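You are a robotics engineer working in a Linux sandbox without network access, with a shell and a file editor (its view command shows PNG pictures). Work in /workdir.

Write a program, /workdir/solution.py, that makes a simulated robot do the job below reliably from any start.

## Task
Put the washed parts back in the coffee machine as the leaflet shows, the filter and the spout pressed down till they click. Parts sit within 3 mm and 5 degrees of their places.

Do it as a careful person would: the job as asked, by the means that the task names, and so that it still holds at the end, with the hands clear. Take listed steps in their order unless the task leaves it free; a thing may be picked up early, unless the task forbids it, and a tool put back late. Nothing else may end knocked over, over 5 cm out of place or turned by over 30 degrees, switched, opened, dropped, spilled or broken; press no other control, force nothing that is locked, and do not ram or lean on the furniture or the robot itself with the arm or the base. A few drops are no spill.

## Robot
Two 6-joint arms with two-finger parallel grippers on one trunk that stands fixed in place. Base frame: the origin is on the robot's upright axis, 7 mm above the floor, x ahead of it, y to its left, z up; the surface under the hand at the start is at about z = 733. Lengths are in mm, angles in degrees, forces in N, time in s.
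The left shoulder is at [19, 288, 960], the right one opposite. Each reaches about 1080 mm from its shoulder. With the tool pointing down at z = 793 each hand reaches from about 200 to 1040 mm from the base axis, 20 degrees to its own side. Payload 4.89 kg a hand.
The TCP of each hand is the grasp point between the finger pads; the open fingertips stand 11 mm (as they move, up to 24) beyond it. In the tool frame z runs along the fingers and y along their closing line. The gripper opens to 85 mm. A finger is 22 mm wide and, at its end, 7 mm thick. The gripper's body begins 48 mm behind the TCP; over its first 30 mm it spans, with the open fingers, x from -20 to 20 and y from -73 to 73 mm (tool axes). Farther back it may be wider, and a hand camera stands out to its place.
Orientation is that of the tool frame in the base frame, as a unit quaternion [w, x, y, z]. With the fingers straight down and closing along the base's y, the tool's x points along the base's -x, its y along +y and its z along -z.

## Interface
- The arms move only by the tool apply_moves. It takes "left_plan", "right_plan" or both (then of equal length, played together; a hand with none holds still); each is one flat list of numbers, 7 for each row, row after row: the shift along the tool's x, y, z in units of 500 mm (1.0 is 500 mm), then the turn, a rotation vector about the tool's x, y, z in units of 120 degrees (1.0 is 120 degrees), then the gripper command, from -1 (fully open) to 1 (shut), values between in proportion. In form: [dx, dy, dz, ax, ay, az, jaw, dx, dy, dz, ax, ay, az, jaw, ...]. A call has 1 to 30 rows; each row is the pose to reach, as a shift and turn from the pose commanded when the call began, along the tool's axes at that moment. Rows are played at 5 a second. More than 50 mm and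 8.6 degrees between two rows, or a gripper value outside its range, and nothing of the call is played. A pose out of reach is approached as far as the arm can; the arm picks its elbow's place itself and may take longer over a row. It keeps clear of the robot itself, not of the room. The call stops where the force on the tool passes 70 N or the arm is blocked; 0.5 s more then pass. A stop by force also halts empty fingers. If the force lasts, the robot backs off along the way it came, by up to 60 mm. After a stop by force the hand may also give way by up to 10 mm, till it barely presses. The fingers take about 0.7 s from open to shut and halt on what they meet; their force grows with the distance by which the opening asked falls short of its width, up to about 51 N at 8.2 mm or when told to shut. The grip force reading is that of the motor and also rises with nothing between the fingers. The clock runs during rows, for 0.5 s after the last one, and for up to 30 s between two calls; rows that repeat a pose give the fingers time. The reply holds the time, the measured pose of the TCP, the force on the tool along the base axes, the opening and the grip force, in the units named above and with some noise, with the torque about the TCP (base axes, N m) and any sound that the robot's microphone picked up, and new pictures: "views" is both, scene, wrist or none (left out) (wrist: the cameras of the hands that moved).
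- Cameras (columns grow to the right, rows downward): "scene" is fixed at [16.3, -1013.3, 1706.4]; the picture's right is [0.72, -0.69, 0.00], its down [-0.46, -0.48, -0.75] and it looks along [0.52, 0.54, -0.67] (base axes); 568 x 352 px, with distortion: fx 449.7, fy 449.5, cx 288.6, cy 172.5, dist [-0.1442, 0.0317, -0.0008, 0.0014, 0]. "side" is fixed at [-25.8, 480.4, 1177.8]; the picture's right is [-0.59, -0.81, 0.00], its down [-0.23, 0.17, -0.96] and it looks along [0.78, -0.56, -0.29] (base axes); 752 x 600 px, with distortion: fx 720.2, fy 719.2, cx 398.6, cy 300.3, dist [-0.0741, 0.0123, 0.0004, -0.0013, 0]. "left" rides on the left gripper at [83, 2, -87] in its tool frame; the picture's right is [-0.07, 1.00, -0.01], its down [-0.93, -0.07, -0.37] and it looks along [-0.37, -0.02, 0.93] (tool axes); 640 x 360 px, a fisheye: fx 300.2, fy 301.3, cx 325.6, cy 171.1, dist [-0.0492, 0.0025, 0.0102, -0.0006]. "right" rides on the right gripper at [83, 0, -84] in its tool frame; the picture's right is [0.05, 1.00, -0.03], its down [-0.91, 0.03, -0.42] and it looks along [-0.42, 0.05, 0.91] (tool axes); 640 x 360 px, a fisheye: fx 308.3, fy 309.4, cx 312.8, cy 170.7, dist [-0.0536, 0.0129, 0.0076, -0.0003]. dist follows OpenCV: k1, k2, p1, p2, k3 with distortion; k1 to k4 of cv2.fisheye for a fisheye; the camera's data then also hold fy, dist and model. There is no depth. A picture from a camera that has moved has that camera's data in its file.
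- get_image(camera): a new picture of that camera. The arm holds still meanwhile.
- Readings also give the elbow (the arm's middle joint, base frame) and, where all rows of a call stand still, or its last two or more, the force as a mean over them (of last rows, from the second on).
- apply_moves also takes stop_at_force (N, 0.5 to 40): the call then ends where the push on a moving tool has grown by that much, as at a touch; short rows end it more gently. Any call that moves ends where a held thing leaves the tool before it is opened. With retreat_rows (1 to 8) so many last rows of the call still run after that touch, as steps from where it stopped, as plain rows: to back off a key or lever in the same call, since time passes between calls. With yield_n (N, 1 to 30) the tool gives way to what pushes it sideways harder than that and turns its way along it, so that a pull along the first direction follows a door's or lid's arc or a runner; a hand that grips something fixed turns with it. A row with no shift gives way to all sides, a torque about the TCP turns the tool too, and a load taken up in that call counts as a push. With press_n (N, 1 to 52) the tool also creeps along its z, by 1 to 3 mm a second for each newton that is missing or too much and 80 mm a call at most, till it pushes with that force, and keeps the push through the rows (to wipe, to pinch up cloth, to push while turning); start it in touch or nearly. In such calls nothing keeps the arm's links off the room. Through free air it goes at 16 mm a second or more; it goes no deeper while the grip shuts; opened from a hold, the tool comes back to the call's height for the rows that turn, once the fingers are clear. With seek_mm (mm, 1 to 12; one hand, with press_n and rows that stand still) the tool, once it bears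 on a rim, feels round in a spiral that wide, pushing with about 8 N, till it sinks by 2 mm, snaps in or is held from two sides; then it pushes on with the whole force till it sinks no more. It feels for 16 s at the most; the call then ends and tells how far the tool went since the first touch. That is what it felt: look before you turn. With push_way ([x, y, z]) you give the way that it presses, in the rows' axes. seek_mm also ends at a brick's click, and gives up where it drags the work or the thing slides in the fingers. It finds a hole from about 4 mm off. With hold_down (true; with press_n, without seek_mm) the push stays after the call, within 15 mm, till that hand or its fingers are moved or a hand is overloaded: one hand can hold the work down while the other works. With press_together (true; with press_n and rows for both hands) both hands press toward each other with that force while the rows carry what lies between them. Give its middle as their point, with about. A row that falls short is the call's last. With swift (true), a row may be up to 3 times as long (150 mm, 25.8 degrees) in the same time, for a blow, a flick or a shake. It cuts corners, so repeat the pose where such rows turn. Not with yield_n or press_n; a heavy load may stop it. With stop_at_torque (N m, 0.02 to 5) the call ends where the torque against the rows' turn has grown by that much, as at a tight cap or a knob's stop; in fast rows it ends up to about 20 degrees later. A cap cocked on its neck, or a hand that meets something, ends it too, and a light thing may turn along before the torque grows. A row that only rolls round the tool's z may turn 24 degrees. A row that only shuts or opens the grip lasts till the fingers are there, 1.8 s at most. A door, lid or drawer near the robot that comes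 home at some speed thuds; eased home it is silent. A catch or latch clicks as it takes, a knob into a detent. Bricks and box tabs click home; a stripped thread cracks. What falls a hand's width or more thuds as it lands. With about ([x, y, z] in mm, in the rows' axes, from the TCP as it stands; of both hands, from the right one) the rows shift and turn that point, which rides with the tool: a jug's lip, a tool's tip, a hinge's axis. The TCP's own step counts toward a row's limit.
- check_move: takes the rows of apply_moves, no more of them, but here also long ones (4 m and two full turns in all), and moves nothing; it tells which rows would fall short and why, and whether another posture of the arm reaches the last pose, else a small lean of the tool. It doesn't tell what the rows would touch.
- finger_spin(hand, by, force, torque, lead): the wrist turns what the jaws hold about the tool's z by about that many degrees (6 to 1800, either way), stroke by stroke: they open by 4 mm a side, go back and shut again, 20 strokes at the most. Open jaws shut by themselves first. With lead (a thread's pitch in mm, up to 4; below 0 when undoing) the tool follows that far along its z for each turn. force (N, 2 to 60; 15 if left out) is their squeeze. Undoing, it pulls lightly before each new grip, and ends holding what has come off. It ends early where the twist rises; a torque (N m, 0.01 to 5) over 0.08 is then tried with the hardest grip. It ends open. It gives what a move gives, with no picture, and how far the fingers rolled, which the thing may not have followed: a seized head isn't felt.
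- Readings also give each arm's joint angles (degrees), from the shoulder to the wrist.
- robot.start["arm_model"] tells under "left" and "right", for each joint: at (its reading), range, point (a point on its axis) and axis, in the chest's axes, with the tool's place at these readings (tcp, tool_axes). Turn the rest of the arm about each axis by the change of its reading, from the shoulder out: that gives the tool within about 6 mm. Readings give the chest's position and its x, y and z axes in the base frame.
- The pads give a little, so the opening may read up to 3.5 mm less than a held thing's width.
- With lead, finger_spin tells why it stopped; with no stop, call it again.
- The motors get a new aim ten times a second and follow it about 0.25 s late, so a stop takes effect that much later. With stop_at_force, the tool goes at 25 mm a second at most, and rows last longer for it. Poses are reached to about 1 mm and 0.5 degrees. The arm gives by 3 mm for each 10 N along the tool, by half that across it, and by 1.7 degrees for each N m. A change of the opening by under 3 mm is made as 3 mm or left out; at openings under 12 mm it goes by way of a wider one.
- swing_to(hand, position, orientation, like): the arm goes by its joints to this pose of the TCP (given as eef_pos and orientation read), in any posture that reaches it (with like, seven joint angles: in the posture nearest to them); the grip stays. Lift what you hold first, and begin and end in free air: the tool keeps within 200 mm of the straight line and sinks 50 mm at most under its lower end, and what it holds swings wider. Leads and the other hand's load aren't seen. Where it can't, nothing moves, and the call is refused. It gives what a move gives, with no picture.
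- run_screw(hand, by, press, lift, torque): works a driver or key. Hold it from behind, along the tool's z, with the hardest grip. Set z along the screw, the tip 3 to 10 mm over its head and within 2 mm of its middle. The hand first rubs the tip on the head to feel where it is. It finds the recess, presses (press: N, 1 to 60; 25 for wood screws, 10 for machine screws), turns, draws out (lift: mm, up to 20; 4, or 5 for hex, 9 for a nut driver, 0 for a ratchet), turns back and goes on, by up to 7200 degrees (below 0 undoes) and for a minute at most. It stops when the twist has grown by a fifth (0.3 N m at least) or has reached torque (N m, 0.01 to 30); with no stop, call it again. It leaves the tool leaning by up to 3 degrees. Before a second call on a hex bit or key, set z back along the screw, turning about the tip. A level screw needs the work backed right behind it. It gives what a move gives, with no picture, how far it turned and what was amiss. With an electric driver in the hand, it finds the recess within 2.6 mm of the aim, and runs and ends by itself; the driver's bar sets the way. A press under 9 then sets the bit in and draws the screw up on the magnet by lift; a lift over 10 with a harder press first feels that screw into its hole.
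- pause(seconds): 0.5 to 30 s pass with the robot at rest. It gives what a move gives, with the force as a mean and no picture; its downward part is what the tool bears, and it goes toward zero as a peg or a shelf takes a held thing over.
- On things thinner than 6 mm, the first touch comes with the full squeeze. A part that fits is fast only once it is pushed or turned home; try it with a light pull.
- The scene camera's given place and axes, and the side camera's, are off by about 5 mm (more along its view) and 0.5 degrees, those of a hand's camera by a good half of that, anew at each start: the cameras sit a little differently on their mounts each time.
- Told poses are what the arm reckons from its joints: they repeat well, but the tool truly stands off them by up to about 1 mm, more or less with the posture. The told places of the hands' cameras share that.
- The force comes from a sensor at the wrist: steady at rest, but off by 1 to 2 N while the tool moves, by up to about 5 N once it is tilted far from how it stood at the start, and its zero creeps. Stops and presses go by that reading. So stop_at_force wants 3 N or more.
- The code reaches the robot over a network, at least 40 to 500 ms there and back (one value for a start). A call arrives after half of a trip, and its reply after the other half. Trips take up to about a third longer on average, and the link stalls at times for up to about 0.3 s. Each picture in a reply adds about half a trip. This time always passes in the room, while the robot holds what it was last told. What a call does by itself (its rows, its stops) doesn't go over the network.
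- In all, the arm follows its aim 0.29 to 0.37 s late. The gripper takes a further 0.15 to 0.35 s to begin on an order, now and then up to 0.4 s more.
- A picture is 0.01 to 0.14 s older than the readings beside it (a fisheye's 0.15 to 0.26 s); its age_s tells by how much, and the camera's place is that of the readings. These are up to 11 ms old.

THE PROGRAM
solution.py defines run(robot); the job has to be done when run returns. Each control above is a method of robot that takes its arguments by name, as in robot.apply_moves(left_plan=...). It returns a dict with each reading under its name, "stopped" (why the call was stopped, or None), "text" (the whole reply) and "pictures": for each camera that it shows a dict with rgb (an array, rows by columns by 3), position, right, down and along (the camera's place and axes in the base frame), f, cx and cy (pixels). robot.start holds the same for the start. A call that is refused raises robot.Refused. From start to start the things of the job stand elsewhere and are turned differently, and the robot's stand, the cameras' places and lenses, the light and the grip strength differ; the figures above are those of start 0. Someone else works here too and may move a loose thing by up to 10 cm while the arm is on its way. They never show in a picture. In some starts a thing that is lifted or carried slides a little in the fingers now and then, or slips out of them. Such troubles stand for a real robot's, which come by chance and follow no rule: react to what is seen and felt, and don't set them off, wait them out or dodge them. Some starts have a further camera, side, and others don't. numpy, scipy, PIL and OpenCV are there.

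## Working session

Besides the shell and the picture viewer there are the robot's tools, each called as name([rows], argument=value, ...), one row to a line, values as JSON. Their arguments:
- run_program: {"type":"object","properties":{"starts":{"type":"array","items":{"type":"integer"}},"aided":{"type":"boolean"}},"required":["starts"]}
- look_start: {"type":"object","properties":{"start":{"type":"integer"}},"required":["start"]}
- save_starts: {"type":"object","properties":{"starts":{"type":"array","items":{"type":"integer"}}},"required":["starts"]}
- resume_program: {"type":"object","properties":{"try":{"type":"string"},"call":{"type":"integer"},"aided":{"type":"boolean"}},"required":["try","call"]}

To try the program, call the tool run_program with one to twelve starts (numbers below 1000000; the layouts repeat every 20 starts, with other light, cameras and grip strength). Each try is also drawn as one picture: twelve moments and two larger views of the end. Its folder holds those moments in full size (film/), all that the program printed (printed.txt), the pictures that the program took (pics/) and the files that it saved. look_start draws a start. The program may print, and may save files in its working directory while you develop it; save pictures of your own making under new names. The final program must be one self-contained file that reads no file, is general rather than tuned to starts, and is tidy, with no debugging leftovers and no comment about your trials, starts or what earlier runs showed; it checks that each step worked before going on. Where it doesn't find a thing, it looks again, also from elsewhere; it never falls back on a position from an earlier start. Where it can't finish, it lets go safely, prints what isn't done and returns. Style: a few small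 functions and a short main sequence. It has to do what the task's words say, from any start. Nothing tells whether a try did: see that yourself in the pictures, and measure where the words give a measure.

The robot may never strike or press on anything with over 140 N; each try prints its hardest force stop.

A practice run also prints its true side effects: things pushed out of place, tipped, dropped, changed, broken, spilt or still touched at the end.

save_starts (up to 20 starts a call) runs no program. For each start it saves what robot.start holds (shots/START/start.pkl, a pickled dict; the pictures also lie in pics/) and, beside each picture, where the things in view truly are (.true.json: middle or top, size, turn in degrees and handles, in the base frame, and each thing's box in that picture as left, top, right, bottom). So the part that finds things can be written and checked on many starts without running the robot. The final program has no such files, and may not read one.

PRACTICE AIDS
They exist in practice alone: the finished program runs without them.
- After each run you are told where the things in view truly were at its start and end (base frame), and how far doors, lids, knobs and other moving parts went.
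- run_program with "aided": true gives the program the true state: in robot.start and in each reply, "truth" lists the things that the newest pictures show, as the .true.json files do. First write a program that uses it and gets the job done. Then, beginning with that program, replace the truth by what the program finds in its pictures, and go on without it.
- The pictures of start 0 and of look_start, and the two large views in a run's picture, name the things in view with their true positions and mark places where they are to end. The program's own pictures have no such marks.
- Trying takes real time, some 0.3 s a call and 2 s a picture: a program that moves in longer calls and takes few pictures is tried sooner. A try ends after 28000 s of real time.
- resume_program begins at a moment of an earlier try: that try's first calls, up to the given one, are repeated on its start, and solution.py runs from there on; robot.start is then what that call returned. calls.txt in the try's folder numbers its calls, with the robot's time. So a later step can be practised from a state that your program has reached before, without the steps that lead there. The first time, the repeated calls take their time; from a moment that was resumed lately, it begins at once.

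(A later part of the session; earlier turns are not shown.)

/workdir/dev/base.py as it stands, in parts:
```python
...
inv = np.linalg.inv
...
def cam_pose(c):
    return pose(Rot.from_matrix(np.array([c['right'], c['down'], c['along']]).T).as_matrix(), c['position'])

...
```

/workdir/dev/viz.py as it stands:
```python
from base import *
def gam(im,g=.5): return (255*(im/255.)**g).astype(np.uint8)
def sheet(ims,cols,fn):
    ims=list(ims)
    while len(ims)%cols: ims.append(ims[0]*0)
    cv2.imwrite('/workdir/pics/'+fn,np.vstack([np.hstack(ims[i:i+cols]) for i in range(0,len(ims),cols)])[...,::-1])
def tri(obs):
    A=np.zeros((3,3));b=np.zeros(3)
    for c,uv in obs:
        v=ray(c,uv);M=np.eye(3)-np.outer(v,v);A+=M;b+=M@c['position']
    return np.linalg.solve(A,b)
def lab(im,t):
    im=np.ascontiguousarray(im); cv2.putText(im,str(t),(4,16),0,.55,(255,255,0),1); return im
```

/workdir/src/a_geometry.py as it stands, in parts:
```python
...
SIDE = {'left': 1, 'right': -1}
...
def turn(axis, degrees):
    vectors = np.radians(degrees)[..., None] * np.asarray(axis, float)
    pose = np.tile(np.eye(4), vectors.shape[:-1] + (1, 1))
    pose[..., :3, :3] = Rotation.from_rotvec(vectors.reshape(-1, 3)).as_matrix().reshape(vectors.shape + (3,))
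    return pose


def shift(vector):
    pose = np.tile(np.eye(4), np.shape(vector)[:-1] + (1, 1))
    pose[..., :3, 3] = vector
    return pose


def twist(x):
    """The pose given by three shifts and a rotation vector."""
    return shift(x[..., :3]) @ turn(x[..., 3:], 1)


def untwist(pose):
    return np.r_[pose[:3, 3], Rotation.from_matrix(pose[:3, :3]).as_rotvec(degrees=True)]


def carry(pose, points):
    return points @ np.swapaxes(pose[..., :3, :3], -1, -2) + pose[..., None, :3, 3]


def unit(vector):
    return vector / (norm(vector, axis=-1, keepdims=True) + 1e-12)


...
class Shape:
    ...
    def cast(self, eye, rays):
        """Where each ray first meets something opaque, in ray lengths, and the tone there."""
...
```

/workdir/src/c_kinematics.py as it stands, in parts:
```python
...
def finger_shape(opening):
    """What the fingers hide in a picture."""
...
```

```bash
cd /workdir/src && cat > d_vision.py <<'E'
# ---------------------------------------------------------------- seeing

ON_COUNTER = (30, 30, .01, .01, .01, 30)


def sample(image, pixels, kind=cv2.INTER_LINEAR):
    return cv2.remap(image, pixels.astype(np.float32), None, kind)


def edge_energy(image):
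    """Per pixel: the strength of the colour gradient, and its direction as a doubled angle."""
    gx, gy = (cv2.Sobel(image, -1, *order, scale=.125) for order in ((1, 0), (0, 1)))
    xx, xy, yy = (cv2.transform(v, np.ones((1, 3))) for v in (gx * gx, gx * gy, gy * gy))
    return cv2.merge([xx + yy, xx - yy, 2 * xy])


class View:
    """A hand camera's picture, with the camera's pose and the shapes of the hands at that moment."""

    def __init__(self, picture, hand, pose, hands):
        self.picture, self.hand, self.pose, self.hands = picture, hand, pose, hands
        self.image = picture['rgb'].astype(np.float32)
        self.noise = 6 * np.percentile(edge_energy(self.image)[20:220, 100:-100, 0], 30) + 1

    @property
    def eye(self):
        return self.pose[:3, 3]

    def project(self, points):
        lens, local = self.picture, (points - self.eye) @ self.pose[:3, :3]
        off_axis = np.hypot(local[..., 0], local[..., 1]) + 1e-9
        angle = np.arctan2(off_axis, local[..., 2])
        scale = angle * np.polyval([*lens['dist'][::-1], 1], np.minimum(angle, 1.4) ** 2) / off_axis
        return local[..., :2] * scale[..., None] * [lens['f'], lens['fy']] + [lens['cx'], lens['cy']]

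    def framed(self, pixels):
        half = np.array(self.image.shape[1::-1]) / 2
        return (abs(pixels - half)[..., 1] < half[1] - 6) & (norm(pixels - half, axis=-1) < half[0] - 25)

    def unhidden(self, points, things):
        rays, shown = points - self.eye, self.framed(self.project(points))
        for shape, pose in [*self.hands, *things]:
            eye, local = inv(pose)[:3] @ self.pose[:, 3], rays @ pose[:3, :3]
            near = shown & (norm(np.cross(shape.centre - eye, unit(local)), axis=1) < shape.radius)
            if near.any():
                shown[near] = shape.cast(eye, local[near])[0] > 1 - 1.5 / norm(rays[near], axis=1)
        return shown

    def outline(self, shape, pose, things):
        """A thing's edge points that show here: in the room, in the picture, and their normals in the picture."""
        points, along = shape.edges(inv(pose)[:3] @ self.pose[:, 3])
        shown = self.unhidden(carry(pose, points), things)
        points, further = carry(pose, points[shown]), carry(pose, (points + .1 * along)[shown])
        pixels = self.project(points)
        return points, pixels, unit(self.project(further) - pixels)[:, ::-1] * [1, -1]

    def match(self, shape, pose, things, reach):
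        """For each edge point: how its moving shifts it across its edge, the way to the seen edge, and a weight."""
        points, pixels, normals = self.outline(shape, pose, things)
        if not len(points):
            return points, points, np.zeros(0), np.zeros(0)
        steps = np.arange(-reach - 1.5, reach + 1.6, .5)
        across = pixels[:, None] + steps[:, None] * normals[:, None]
        profile = sum(sample(self.image, across + normals[:, None, ::-1] * [k, -k], cv2.INTER_CUBIC)
                      for k in (-2, -1, 0, 1, 2))
        slope, steps = norm(profile[:, 4:] - profile[:, :-4], axis=-1) / 10, steps[3:-3]
        before, here, after = slope[:, :-2], slope[:, 1:-1], slope[:, 2:]
        merit = (here >= np.maximum(before, after)) * np.sqrt(here) * np.exp(-.85 * (steps / reach) ** 2)
        best = np.arange(len(points)), merit.argmax(1)
        fine = (after - before)[best] / (4 * abs(2 * here - before - after)[best] + 1e-6)
        weights = (merit[best] > 0) * here[best] ** 2 / (here[best] ** 2 + self.noise + 20)
        pull = np.stack([((self.project(points + .1 * axis) - pixels) * normals).sum(1) * 10 for axis in (X, Y, Z)], 1)
        return points, pull, steps[best[1]] + np.clip(fine, -.5, .5), weights

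    def support(self, shape, pose, things):
        """For each edge point, from -1 to 1: does the picture have an edge there that runs the same way?"""
        points, pixels, normals = self.outline(shape, pose, things)
        if not len(points):
            return np.zeros(0)
        tangents = normals[:, ::-1] * [1, -1]
        line = pixels[:, None] + np.arange(-2, 3)[:, None] * tangents[:, None]
        across, along = ((sample(self.image, line + way[:, None]) - sample(self.image, line - way[:, None])) / 2
                         for way in (normals, tangents))
        step, clutter = (across.mean(1) ** 2).sum(1), (along ** 2).sum(2).mean(1)
        return step / (step + 2 * clutter + .5 * self.noise)


def levers(frame, points, pull):
    """How small shifts and turns of a frame move its points across their edges."""
    pull = pull @ frame[:3, :3]
    return np.hstack([pull, np.radians(np.cross(carry(inv(frame), points), pull))])


def robust_step(matrix, offsets, weights, reach, sofar, spread):
    """The least-squares step that ignores stray edges and keeps the whole change within about spread."""
    step, prior = np.zeros(len(sofar)), 2 / np.square(spread)
    for scale in reach * np.array([1, .6, .4, .3, .25, .25]):
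        weighted = matrix.T * weights / (1 + ((matrix @ step - offsets) / scale) ** 2) ** 2
        step = np.linalg.solve(weighted @ matrix + np.diag(prior), weighted @ offsets - prior * sofar)
    return step


def fit(shape, pose, views, things=(), spread=ON_COUNTER, frame=None, reaches=(6, 4, 3, 2, 2)):
    """Move a pose till the shape's edges lie on those in the views; spread is its freedom in the frame's axes."""
    frame = shift(carry(pose, shape.centre)[0]) if frame is None else frame
    local, change = inv(frame) @ pose, np.zeros(6)
    for reach in reaches:
        points, pull, offsets, weights = map(np.concatenate, zip(*(v.match(shape, pose, things, reach) for v in views)))
        change += robust_step(levers(frame @ shift(change[:3]), points, pull), offsets, weights, reach, change, spread)
        pose = frame @ twist(change) @ local
    return pose


def likeness(shape, pose, views, things=()):
    """The share of a thing's edges that the views bear out."""
    votes = np.concatenate([view.support(shape, pose, things) for view in views])
    return votes.sum() / (len(votes) + 10)


def calibrate(machine, views):
    """Fit the machine's pose together with how each camera truly sits on its hand, and correct the views."""
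    first, told, change = machine, [view.pose for view in views], np.zeros(18)
    spread = np.r_[30, 30, 30, .01, .01, 30, np.tile([2, 2, 2, .25, .25, .25], 2)]
    for reach in (10, 8, 8, 6, 6, 4, 4, 3, 2, 2):
        rows = []
        for view in views:
            points, pull, offsets, weights = view.match(SHAPES['machine'], machine, (), reach)
            cameras = [-levers(view.pose, points, pull) * (hand == view.hand) for hand in SIDE]
            rows.append((np.hstack([levers(machine, points, pull), *cameras]), offsets, weights))
        change += robust_step(*map(np.concatenate, zip(*rows)), reach, change, spread)
        machine, errors = first @ twist(change[:6]), dict(zip(SIDE, twist(change[6:].reshape(2, 6))))
        for view, pose in zip(views, told):
            view.pose = pose @ errors[view.hand]
    return machine, errors


class Sweep:
    """Level slices through the space over the counter; an edge shows in a slice where all views agree on it."""
    CELL = 2.5

    def __init__(self, views, frame, half_size):
        self.views, self.frame, self.slices = views, frame, {}
        x, y = np.meshgrid(*(np.arange(-half, half, self.CELL) for half in half_size))
        self.ground = carry(frame, np.stack([x, y, 0 * x], -1)).astype(np.float32)
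        self.sparse = cv2.resize(self.ground, None, fx=.25, fy=.25)

    def flattened(self, height):
        """Each view laid flat at that height, with how much it counts at each cell."""
        points, size = self.sparse + height * Z, self.ground.shape[1::-1]
        for view in self.views:
            shown = view.unhidden(points.reshape(-1, 3), ()).reshape(points.shape[:2])
            weight = ndimage.minimum_filter(shown, 3) * ((view.eye - points)[..., 2] / norm(view.eye - points, axis=-1)) ** 4
            yield view, sample(view.image, cv2.resize(view.project(points), size)), cv2.resize(weight.astype(np.float32), size)

    def edges(self, height):
        if height not in self.slices:
            total, count = 0, .5
            for view, image, weight in self.flattened(height):
                energy = cv2.GaussianBlur(edge_energy(image), None, .8)
                total, count = total + energy[..., 1:] * (weight / (energy[..., 0] + view.noise))[..., None], count + weight
            self.slices[height] = np.pad(np.moveaxis(total, -1, 0) / count, ((0, 0), (120, 120), (120, 120))).astype(np.float32)
        return self.slices[height]

    def candidates(self, shape, rest, yaws, count):
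        """The poses at which a shape, lying as in rest, best fits the slices."""
        points, along = shape.edges(inv(rest)[:3] @ [1, 2, 3000, 1])
        level = np.flatnonzero(abs(along @ rest[2, :3]) < .3)
        level = level[np.linspace(0, len(level) - 1, 70).astype(int)]
        rows, columns = self.ground.shape[:2]
        scores = np.zeros((len(yaws), rows, columns), np.float32)
        for score, pose in zip(scores, turn(Z, yaws) @ rest):
            for (x, y, z), (dx, dy, _) in zip(carry(pose, points[level]), (along[level] @ pose[:3, :3].T).tolist()):
                row, column = round(y / self.CELL) + 120, round(x / self.CELL) + 120
                cosine, sine = self.edges(4 * round(z / 4))[:, row:row + rows, column:column + columns]
                score += cv2.addWeighted(cosine, dy * dy - dx * dx, sine, -2 * dx * dy, 0)
        peaks = np.argwhere((scores == ndimage.maximum_filter(scores, (5, 9, 9), mode='wrap')) & (scores > .4 * scores.max()))
        peaks = peaks[np.argsort(-scores[tuple(peaks.T)])[:count]]
        return [shift(self.ground[row, column] - self.frame[:3, 3]) @ self.frame @ turn(Z, yaws[k]) @ rest
                for k, row, column in peaks]


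E
cat > ../dev/off.py <<'E'
"""offline helpers: load src as a module, survey data as Views, truth as poses"""
import glob,pickle,sys,time
exec(''.join(open(f).read() for f in sorted(glob.glob('/workdir/src/*.py'))))
import base as B
from viz import sheet,lab,gam
NAMES=dict(bin='capsule bin',tray='drip tray',grid='cup grid',tank='water tank',filter='water filter',tank_lid='tank lid',jug='milk frother jug',whisk='frother whisk',frother_lid='frother lid',holder='capsule holder',spout='coffee spout',machine='coffee machine')
def true_pose(n,t):
    R=turn(Z,t['yaw'])@turn(Y,t['tilt']); return shift(t['centre'])@R@shift(-SHAPES[n].centre)
def survey_data(s):
    d=pickle.load(open(glob.glob(f'/workdir/runs/0[01]?_start{s}/survey.pkl')[0],'rb'))
    V=[View(c,c['hand'],B.cam_pose(c),[(finger_shape(85),c['tool']),(finger_shape(85),c['other'])]) for c in d['pics']]
    return d,V
def yaw_of(T): return np.degrees(np.arctan2(T[1,0],T[0,0]))
def draw(v,items,size=360,pad=14,things=()):
    uv=[v.outline(s,T,things)[1] for s,T in items]; u2=v.project(carry(items[0][1],items[0][0].points)).clip(0,[640,360])
    m=(u2.min(0)+u2.max(0))/2; k=size/(np.ptp(u2,axis=0).max()+2*pad)
    im=cv2.warpAffine(gam(v.picture['rgb']),np.c_[np.eye(2)*k,size/2-m*k],(size,size),flags=cv2.INTER_CUBIC)
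    for u,col in zip(uv,[(0,255,0),(255,0,0),(255,255,0),(0,255,255)]*9):
        for p in (u-m)*k+size/2: cv2.circle(im,tuple(int(round(x*16)) for x in np.clip(p,-999,9999)),9,col,-1,cv2.LINE_AA,4)
    return im
np.set_printoptions(precision=2,suppress=True,linewidth=200)
E
cat > ../dev/d1.py <<'E'
from off import *
cv2.setNumThreads(1)
for s in map(int,sys.argv[1:]):
    d,V=survey_data(s); t0=time.time(); m=d['red']; F=turn(Z,np.degrees(np.arctan2(m[1],m[0])))
    sw=Sweep(V,shift([m[0],m[1],740])@F,(260,260)); S=SHAPES['machine']
    c=[fit(S,T,V[2::2],spread=(30,30,30,.01,.01,30),reaches=(10,6,4)) for T in sw.candidates(S,shift([0,-67,0]),np.arange(0,360,4),2)]
    l=[likeness(S,T,V) for T in c]; M,err=calibrate(c[np.argmax(l)],V); tr=true_pose('machine',d['truth']['coffee machine'])
    L=d['truth'].get('coffee machine leaflet')
    print(s,np.array(l),round(likeness(S,M,V),2),M[:3,3].round(),round(yaw_of(M)),untwist(inv(tr)@M)[[0,1,2,5]],untwist(err['left'])[:3],untwist(err['right'])[:3],round(time.time()-t0),L and (carry(inv(F),np.array(L['centre']))[0,:2].round(),round(L['yaw']-yaw_of(F))),flush=True)
    pickle.dump((M,err),open(f'cal_{s}.pkl','wb'))
E
cd ../dev; export OMP_NUM_THREADS=1 OPENBLAS_NUM_THREADS=1; python3 d1.py 0 1 2 3 4 5 6 7 8 9 > o1 2>&1 & python3 d1.py 10 11 12 13 14 15 16 17 18 19 > o2 2>&1; wait; cat o1 o2
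```

```text
0 [0.56 0.24] 0.8 [ 810. -111.  734.] -99 [-0.06  0.26  0.99 -0.22] [-0.53 -3.83  1.36] [ 1.17 -0.38  2.31] 4 (array([1113., -285.]), -78)
1 [0.66 0.28] 0.8 [ 837. -113.  745.] -107 [-0.14  0.53  2.41 -0.37] [-2.   -1.08  5.89] [ 1.42 -1.01  0.89] 4 (array([1176., -129.]), -81)
2 [0.65 0.33] 0.79 [846.   9. 735.] -85 [ 0.36 -0.46 -1.52 -0.55] [ 1.52 -1.58 -0.21] [-1.09  1.35 -0.21] 4 (array([1145., -145.]), -88)
3 [0.63 0.26] 0.78 [ 809. -253.  750.] -100 [-0.39  0.4  -0.33  0.38] [-0.19 -2.37  4.51] [ 4.44 -1.21  7.82] 4 (array([1212., -267.]), -88)
4 [0.51] 0.77 [837.  24. 740.] -81 [ 0.84 -0.25  0.79 -0.56] [ 0.17 -5.32 -0.14] [2.65 1.72 0.42] 4 (array([1133., -280.]), -95)
5 [0.69 0.22] 0.77 [838. -26. 744.] -145 [ 0.8  -0.38 -0.36 -0.18] [ 0.71 -3.76 -1.09] [0.04 1.64 3.08] 4 (array([1173., -223.]), -79)
6 [0.59 0.28] 0.79 [ 708. -507.  736.] -86 [ 1.14  0.01  0.4  -0.24] [ 0.18 -2.33 -1.49] [3.84 0.32 0.97] 4 (array([1184., -308.]), -93)
7 [0.6  0.24] 0.79 [842. -81. 735.] -68 [ 0.99 -0.13  1.69  0.21] [ 0.14 -2.61  4.35] [0.87 2.72 3.69] 4 (array([1144., -232.]), -93)
8 [0.66 0.32] 0.75 [ 811. -178.  751.] -64 [0.01 0.   1.08 0.12] [-1.18 -0.28 -2.82] [-0.19  0.71  2.57] 4 (array([1150., -227.]), -93)
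9 [0.67] 0.76 [ 818. -131.  743.] -92 [ 0.03  0.16  1.17 -0.43] [ 0.82 -1.07  3.21] [-0.92  0.64 -6.45] 3 (array([1106., -148.]), -80)
10 [0.75 0.26] 0.79 [851. -69. 751.] -77 [0.58 0.09 0.21 0.54] [-2.73 -0.83  3.7 ] [-0.2   0.43 -2.  ] 4 (array([1164., -210.]), -96)
11 [0.65 0.26] 0.81 [821. -38. 749.] -34 [0.08 0.08 1.47 0.21] [0.53 1.3  2.25] [-1.73 -1.9   0.3 ] 4 (array([1088., -286.]), -87)
12 [0.72 0.28] 0.8 [ 860. -124.  746.] -96 [ 0.25 -0.06  0.36 -0.3 ] [ 0.42 -0.81 -2.76] [ 1.81 -0.98  3.58] 4 (array([1150., -242.]), -84)
13 [0.71 0.22] 0.78 [852. -49. 733.] -78 [-0.74 -1.3   1.6  -0.21] [-1.27 -1.    1.02] [ 0.22 -1.92 -1.26] 4 (array([1164., -225.]), -102)
14 [0.66 0.27] 0.77 [871. -78. 735.] -138 [-0.67 -0.78  2.25  0.23] [-1.38 -2.6  -2.63] [-2.33  1.99  0.17] 4 (array([1217., -198.]), -87)
15 [0.72 0.43] 0.83 [ 830. -189.  734.] -51 [0.31 0.16 1.3  0.49] [-2.27 -2.63 -2.26] [ 1.    2.39 -7.24] 4 (array([1190., -295.]), -85)
16 [0.59 0.2 ] 0.79 [869. -94. 748.] -102 [-0.96 -1.05  0.89 -0.14] [ 2.57 -1.03  4.28] [ 3.89  3.54 -3.67] 4 (array([1173., -350.]), -91)
17 [0.61] 0.7 [844. -69. 736.] -68 [ 0.48 -0.26  1.14 -0.44] [ 0.47 -1.46 -2.99] [ 0.01 -0.04  0.84] 3 (array([1147., -320.]), -97)
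18 [0.51 0.22] 0.72 [ 842. -132.  737.] -113 [ 0.39  0.08  2.76 -0.29] [ 2.75 -3.75 -5.71] [-0.19  2.13 -7.13] 4 (array([1172.,  -75.]), -83)
19 [0.58 0.24] 0.75 [836. -55. 748.] -106 [-0.92 -1.04 -1.27 -0.48] [-1.33 -2.11  2.64] [-0.33  1.02  3.54] 4 (array([1145., -316.]), -93)
```

```bash
cd /workdir && ls src dev && cat src/a_geometry.py src/b_parts.py
```

```text
dev:
__pycache__
base.py
cal0.pkl
cal_0.pkl
cal_1.pkl
cal_10.pkl
cal_11.pkl
cal_12.pkl
cal_13.pkl
cal_14.pkl
cal_15.pkl
cal_16.pkl
cal_17.pkl
cal_18.pkl
cal_19.pkl
cal_2.pkl
cal_3.pkl
cal_4.pkl
cal_5.pkl
cal_6.pkl
cal_7.pkl
cal_8.pkl
cal_9.pkl
d1.py
e1.py
e2.py
e3.py
e4.py
e5.py
fm.py
fp.py
geo.py
o1
o2
off.py
stub.py
t0.py
t1.py
v3.py
v4.py
viz.py

src:
a_geometry.py
b_parts.py
c_kinematics.py
d_vision.py
"""Reassemble the coffee machine: find each part by its edges, plan a grasp, seat it by feel, check it by eye.

Lengths are in mm and angles in degrees; a pose is a 4 x 4 matrix, and most functions take stacks of them.
"""
from dataclasses import dataclass
from functools import lru_cache
from itertools import product

import cv2
import numpy as np
from numpy.linalg import inv, norm
from scipy import ndimage
from scipy.spatial.transform import Rotation

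X, Y, Z = np.eye(3)
SIDE = {'left': 1, 'right': -1}
OTHER = {'left': 'right', 'right': 'left'}


class Trouble(Exception):
    """A step did not work as planned."""


# ---------------------------------------------------------------- geometry

def turn(axis, degrees):
    vectors = np.radians(degrees)[..., None] * np.asarray(axis, float)
    pose = np.tile(np.eye(4), vectors.shape[:-1] + (1, 1))
    pose[..., :3, :3] = Rotation.from_rotvec(vectors.reshape(-1, 3)).as_matrix().reshape(vectors.shape + (3,))
    return pose


def shift(vector):
    pose = np.tile(np.eye(4), np.shape(vector)[:-1] + (1, 1))
    pose[..., :3, 3] = vector
    return pose


def twist(x):
    """The pose given by three shifts and a rotation vector."""
    return shift(x[..., :3]) @ turn(x[..., 3:], 1)


def untwist(pose):
    return np.r_[pose[:3, 3], Rotation.from_matrix(pose[:3, :3]).as_rotvec(degrees=True)]


def carry(pose, points):
    return points @ np.swapaxes(pose[..., :3, :3], -1, -2) + pose[..., None, :3, 3]


def unit(vector):
    return vector / (norm(vector, axis=-1, keepdims=True) + 1e-12)


AIR, DARK, LIGHT, COLOUR, GLASS = range(5)


def box(x, y, z, tone):
    """A block; a single number stands for that much to either side."""
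    ends = np.array([(-v, v) if np.isscalar(v) else v for v in (x, y, z)], float)
    return False, ends.mean(1), np.ptp(ends, axis=1) / 2, tone


def disc(radius, z, tone, x=0, y=0):
    """An upright cylinder."""
    return True, *box((x - radius, x + radius), (y - radius, y + radius), z, tone)[1:]


def spaced(half):
    count = int(half / 1.5)
    return ((np.arange(count) + .5) / max(count, 1) * 2 - 1)[:, None] * half


class Shape:
    """Blocks and cylinders, each laid over those before it; those of AIR are hollows."""

    def __init__(self, *pieces):
        self.pieces = pieces
        self.round, self.middle, self.half, self.tone = map(np.array, zip(*pieces))
        self.low, self.high = (self.middle - self.half).min(0), (self.middle + self.half).max(0)
        self.centre, self.radius = (self.low + self.high) / 2, norm(self.high - self.low) / 2
        lines = []
        for is_round, middle, half, _ in pieces:
            if is_round:
                ring = turn(Z, spaced(np.pi * half[0])[:, 0] * 57.3 / half[0])
                lines += [(middle + (ring[:, :3, 0] + end * Z) * half, ring[:, :3, 1]) for end in (-1, 1)]
            else:
                lines += [(middle + np.roll([0, i, j], a) * half + spaced(half[a]) * np.eye(3)[a], np.eye(3)[a])
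                          for a, i, j in product(range(3), (-1, 1), (-1, 1))]
        points, along = np.hstack([np.broadcast_arrays(*line) for line in lines])
        across = np.where(abs(along[:, 2:]) > .5, X, Z)
        a, b, c, d = (self.tone_at(points + .05 * (i * across + j * np.cross(along, across)))
                      for i, j in ((1, 1), (1, -1), (-1, -1), (-1, 1)))
        crease = ~((a == b) & (c == d) | (a == d) & (b == c))
        self.points, self.along = points[crease], along[crease]

    def piece_distances(self, points):
        for is_round, middle, half, tone in self.pieces:
            x, y, z = (abs(points[..., i] - middle[i]) for i in range(3))
            out = (np.hypot(x, y) - half[0], z - half[2]) if is_round else (x - half[0], y - half[1], z - half[2])
            yield np.sqrt(sum(np.maximum(v, 0) ** 2 for v in out)) + np.minimum(np.maximum.reduce(out), 0), tone

    def tone_at(self, points):
        tones = np.zeros(len(points), int)
        for distance, tone in self.piece_distances(points):
            tones[distance < 0] = tone
        return tones

    def distance(self, points):
        result = np.inf
        for distance, tone in self.piece_distances(points):
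            result = np.minimum(result, distance) if tone else np.maximum(result, -distance)
        return result

    def cast(self, eye, rays):
        """Where each ray first meets something opaque, in ray lengths, and the tone there."""
        start, step = (eye - self.middle) / self.half, rays[:, None] / self.half + 1e-12
        near, far = -start / step - abs(1 / step), -start / step + abs(1 / step)
        square = (step[..., :2] ** 2).sum(-1)
        closest = -(step * start)[..., :2].sum(-1) / square
        chord = np.sqrt(np.maximum(closest ** 2 - ((start[:, :2] ** 2).sum(-1) - 1) / square, 0))
        enter = np.where(self.round, np.maximum(closest - chord, near[..., 2]), near.max(-1))
        leave = np.where(self.round, np.minimum(closest + chord, far[..., 2]), far.min(-1))
        depth = np.where(self.tone == AIR, leave, enter) + 1e-6
        tones = np.zeros(depth.shape, int)
        for k, tone in enumerate(self.tone):
            tones[(depth > enter[:, k, None]) & (depth < leave[:, k, None]) & (depth > 0)] = tone % GLASS
        depth[tones == AIR] = np.inf
        return depth.min(1), tones[np.arange(len(rays)), depth.argmin(1)]

    def edges(self, eye):
        """Points on the creases and outlines that show from eye, and their directions."""
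        lines = [(self.points, self.along)]
        for is_round, middle, half, tone in self.pieces:
            toward = (eye - middle) * [1, 1, 0]
            if is_round and tone and norm(toward) > half[0]:
                angle = np.degrees(np.arccos(half[0] / norm(toward)))
                lines += [(middle + carry(turn(Z, a), unit(toward) * half) + spaced(half[2]) * Z, Z)
                          for a in (-angle, angle)]
        points, along = np.hstack([np.broadcast_arrays(*line) for line in lines])
        shown = (1 - self.cast(eye, points - eye)[0]) * norm(points - eye, axis=1) < .7
        return points[shown], along[shown]


# ---------------------------------------------------------------- the machine and its parts

SHAPES = dict(
    machine=Shape(
        box((-145.8, 130.8), (0, 134.8), (0, 20.5), DARK), box(45, (0, 134.8), (20.5, 161.2), COLOUR),
        box(36, (-113.4, 0), (0, 10), DARK), box(30.3, (-108.4, -24.2), (3.8, 10), AIR),
        box((64.6, 124), (8.1, 127.7), (9.3, 20.5), AIR), disc(8, (8.3, 9.3), LIGHT, 94.2, 68),
        box(28.4, (0, 80.5), (20.5, 92.2), AIR), box(18.7, (0, 39.9), (139.7, 161.2), AIR),
        box(10.3, (11.5, 28.3), (119, 139.7), AIR), box(19.5, (65.5, 104.5), (132.4, 161.2), AIR),
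        disc(39.6, (20.5, 28.9), LIGHT, -103, 68), disc(35.6, (20.5, 28.9), AIR, -103, 68),
        disc(11, (19.5, 20.5), LIGHT, -103, 68), box(35, (110.4, 130.3), (160.2, 161.2), DARK)),
    bin=Shape(box(27.5, 40, (0, 68), DARK), box(25, 37.7, (3, 68), AIR), box(5.1, (-61, -40), (29, 65), DARK)),
    tray=Shape(box(29, 41, (0, 22), DARK), box(26.2, 38.4, (2.5, 22), AIR)),
    grid=Shape(box(25.2, 37.2, (0, 7), DARK), box(29, 41, (7, 15), LIGHT),
               *(box(20, (y - 1.5, y + 1.5), (14, 15), DARK) for y in np.linspace(-30, 30, 9))),
    tank=Shape(box(29, 59, (0, 125), GLASS), box(26.4, 56.4, (3, 125), AIR), disc(6.8, (3, 15), DARK)),
    filter=Shape(disc(17, (0, 49.5), LIGHT), disc(12, (49.5, 54.5), COLOUR), disc(6.4, (54.5, 108), COLOUR),
                 disc(7.2, (0, 14), AIR)),
    tank_lid=Shape(box(25.3, 55.3, (0, 7), DARK), box(29, 59, (7, 15), DARK)),
    jug=Shape(disc(35, (0, 80), LIGHT), disc(32, (3.5, 80), AIR), box((-68, -35), 6.8, (60, 72.5), DARK),
              box((-68, -55.6), 6.8, (24, 60), DARK)),
    whisk=Shape(disc(16, (2.2, 6.7), LIGHT), disc(11, (0, 8.3), DARK), disc(6, (8.3, 66), DARK)),
    frother_lid=Shape(disc(31, (0, 5.7), DARK), disc(36, (5.7, 10), DARK), disc(11, (10, 30), LIGHT)),
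    holder=Shape(box(19, 19, (0, 30), LIGHT), box(16.6, 16.6, (3, 30), AIR), box(11, (13.2, 19), (30, 52), LIGHT)),
    spout=Shape(box(18, 50.4, (20, 42), LIGHT), box(10, (24.2, 40), (0, 20), DARK), disc(7, (0, 20), DARK, 0, -36.7)))
```

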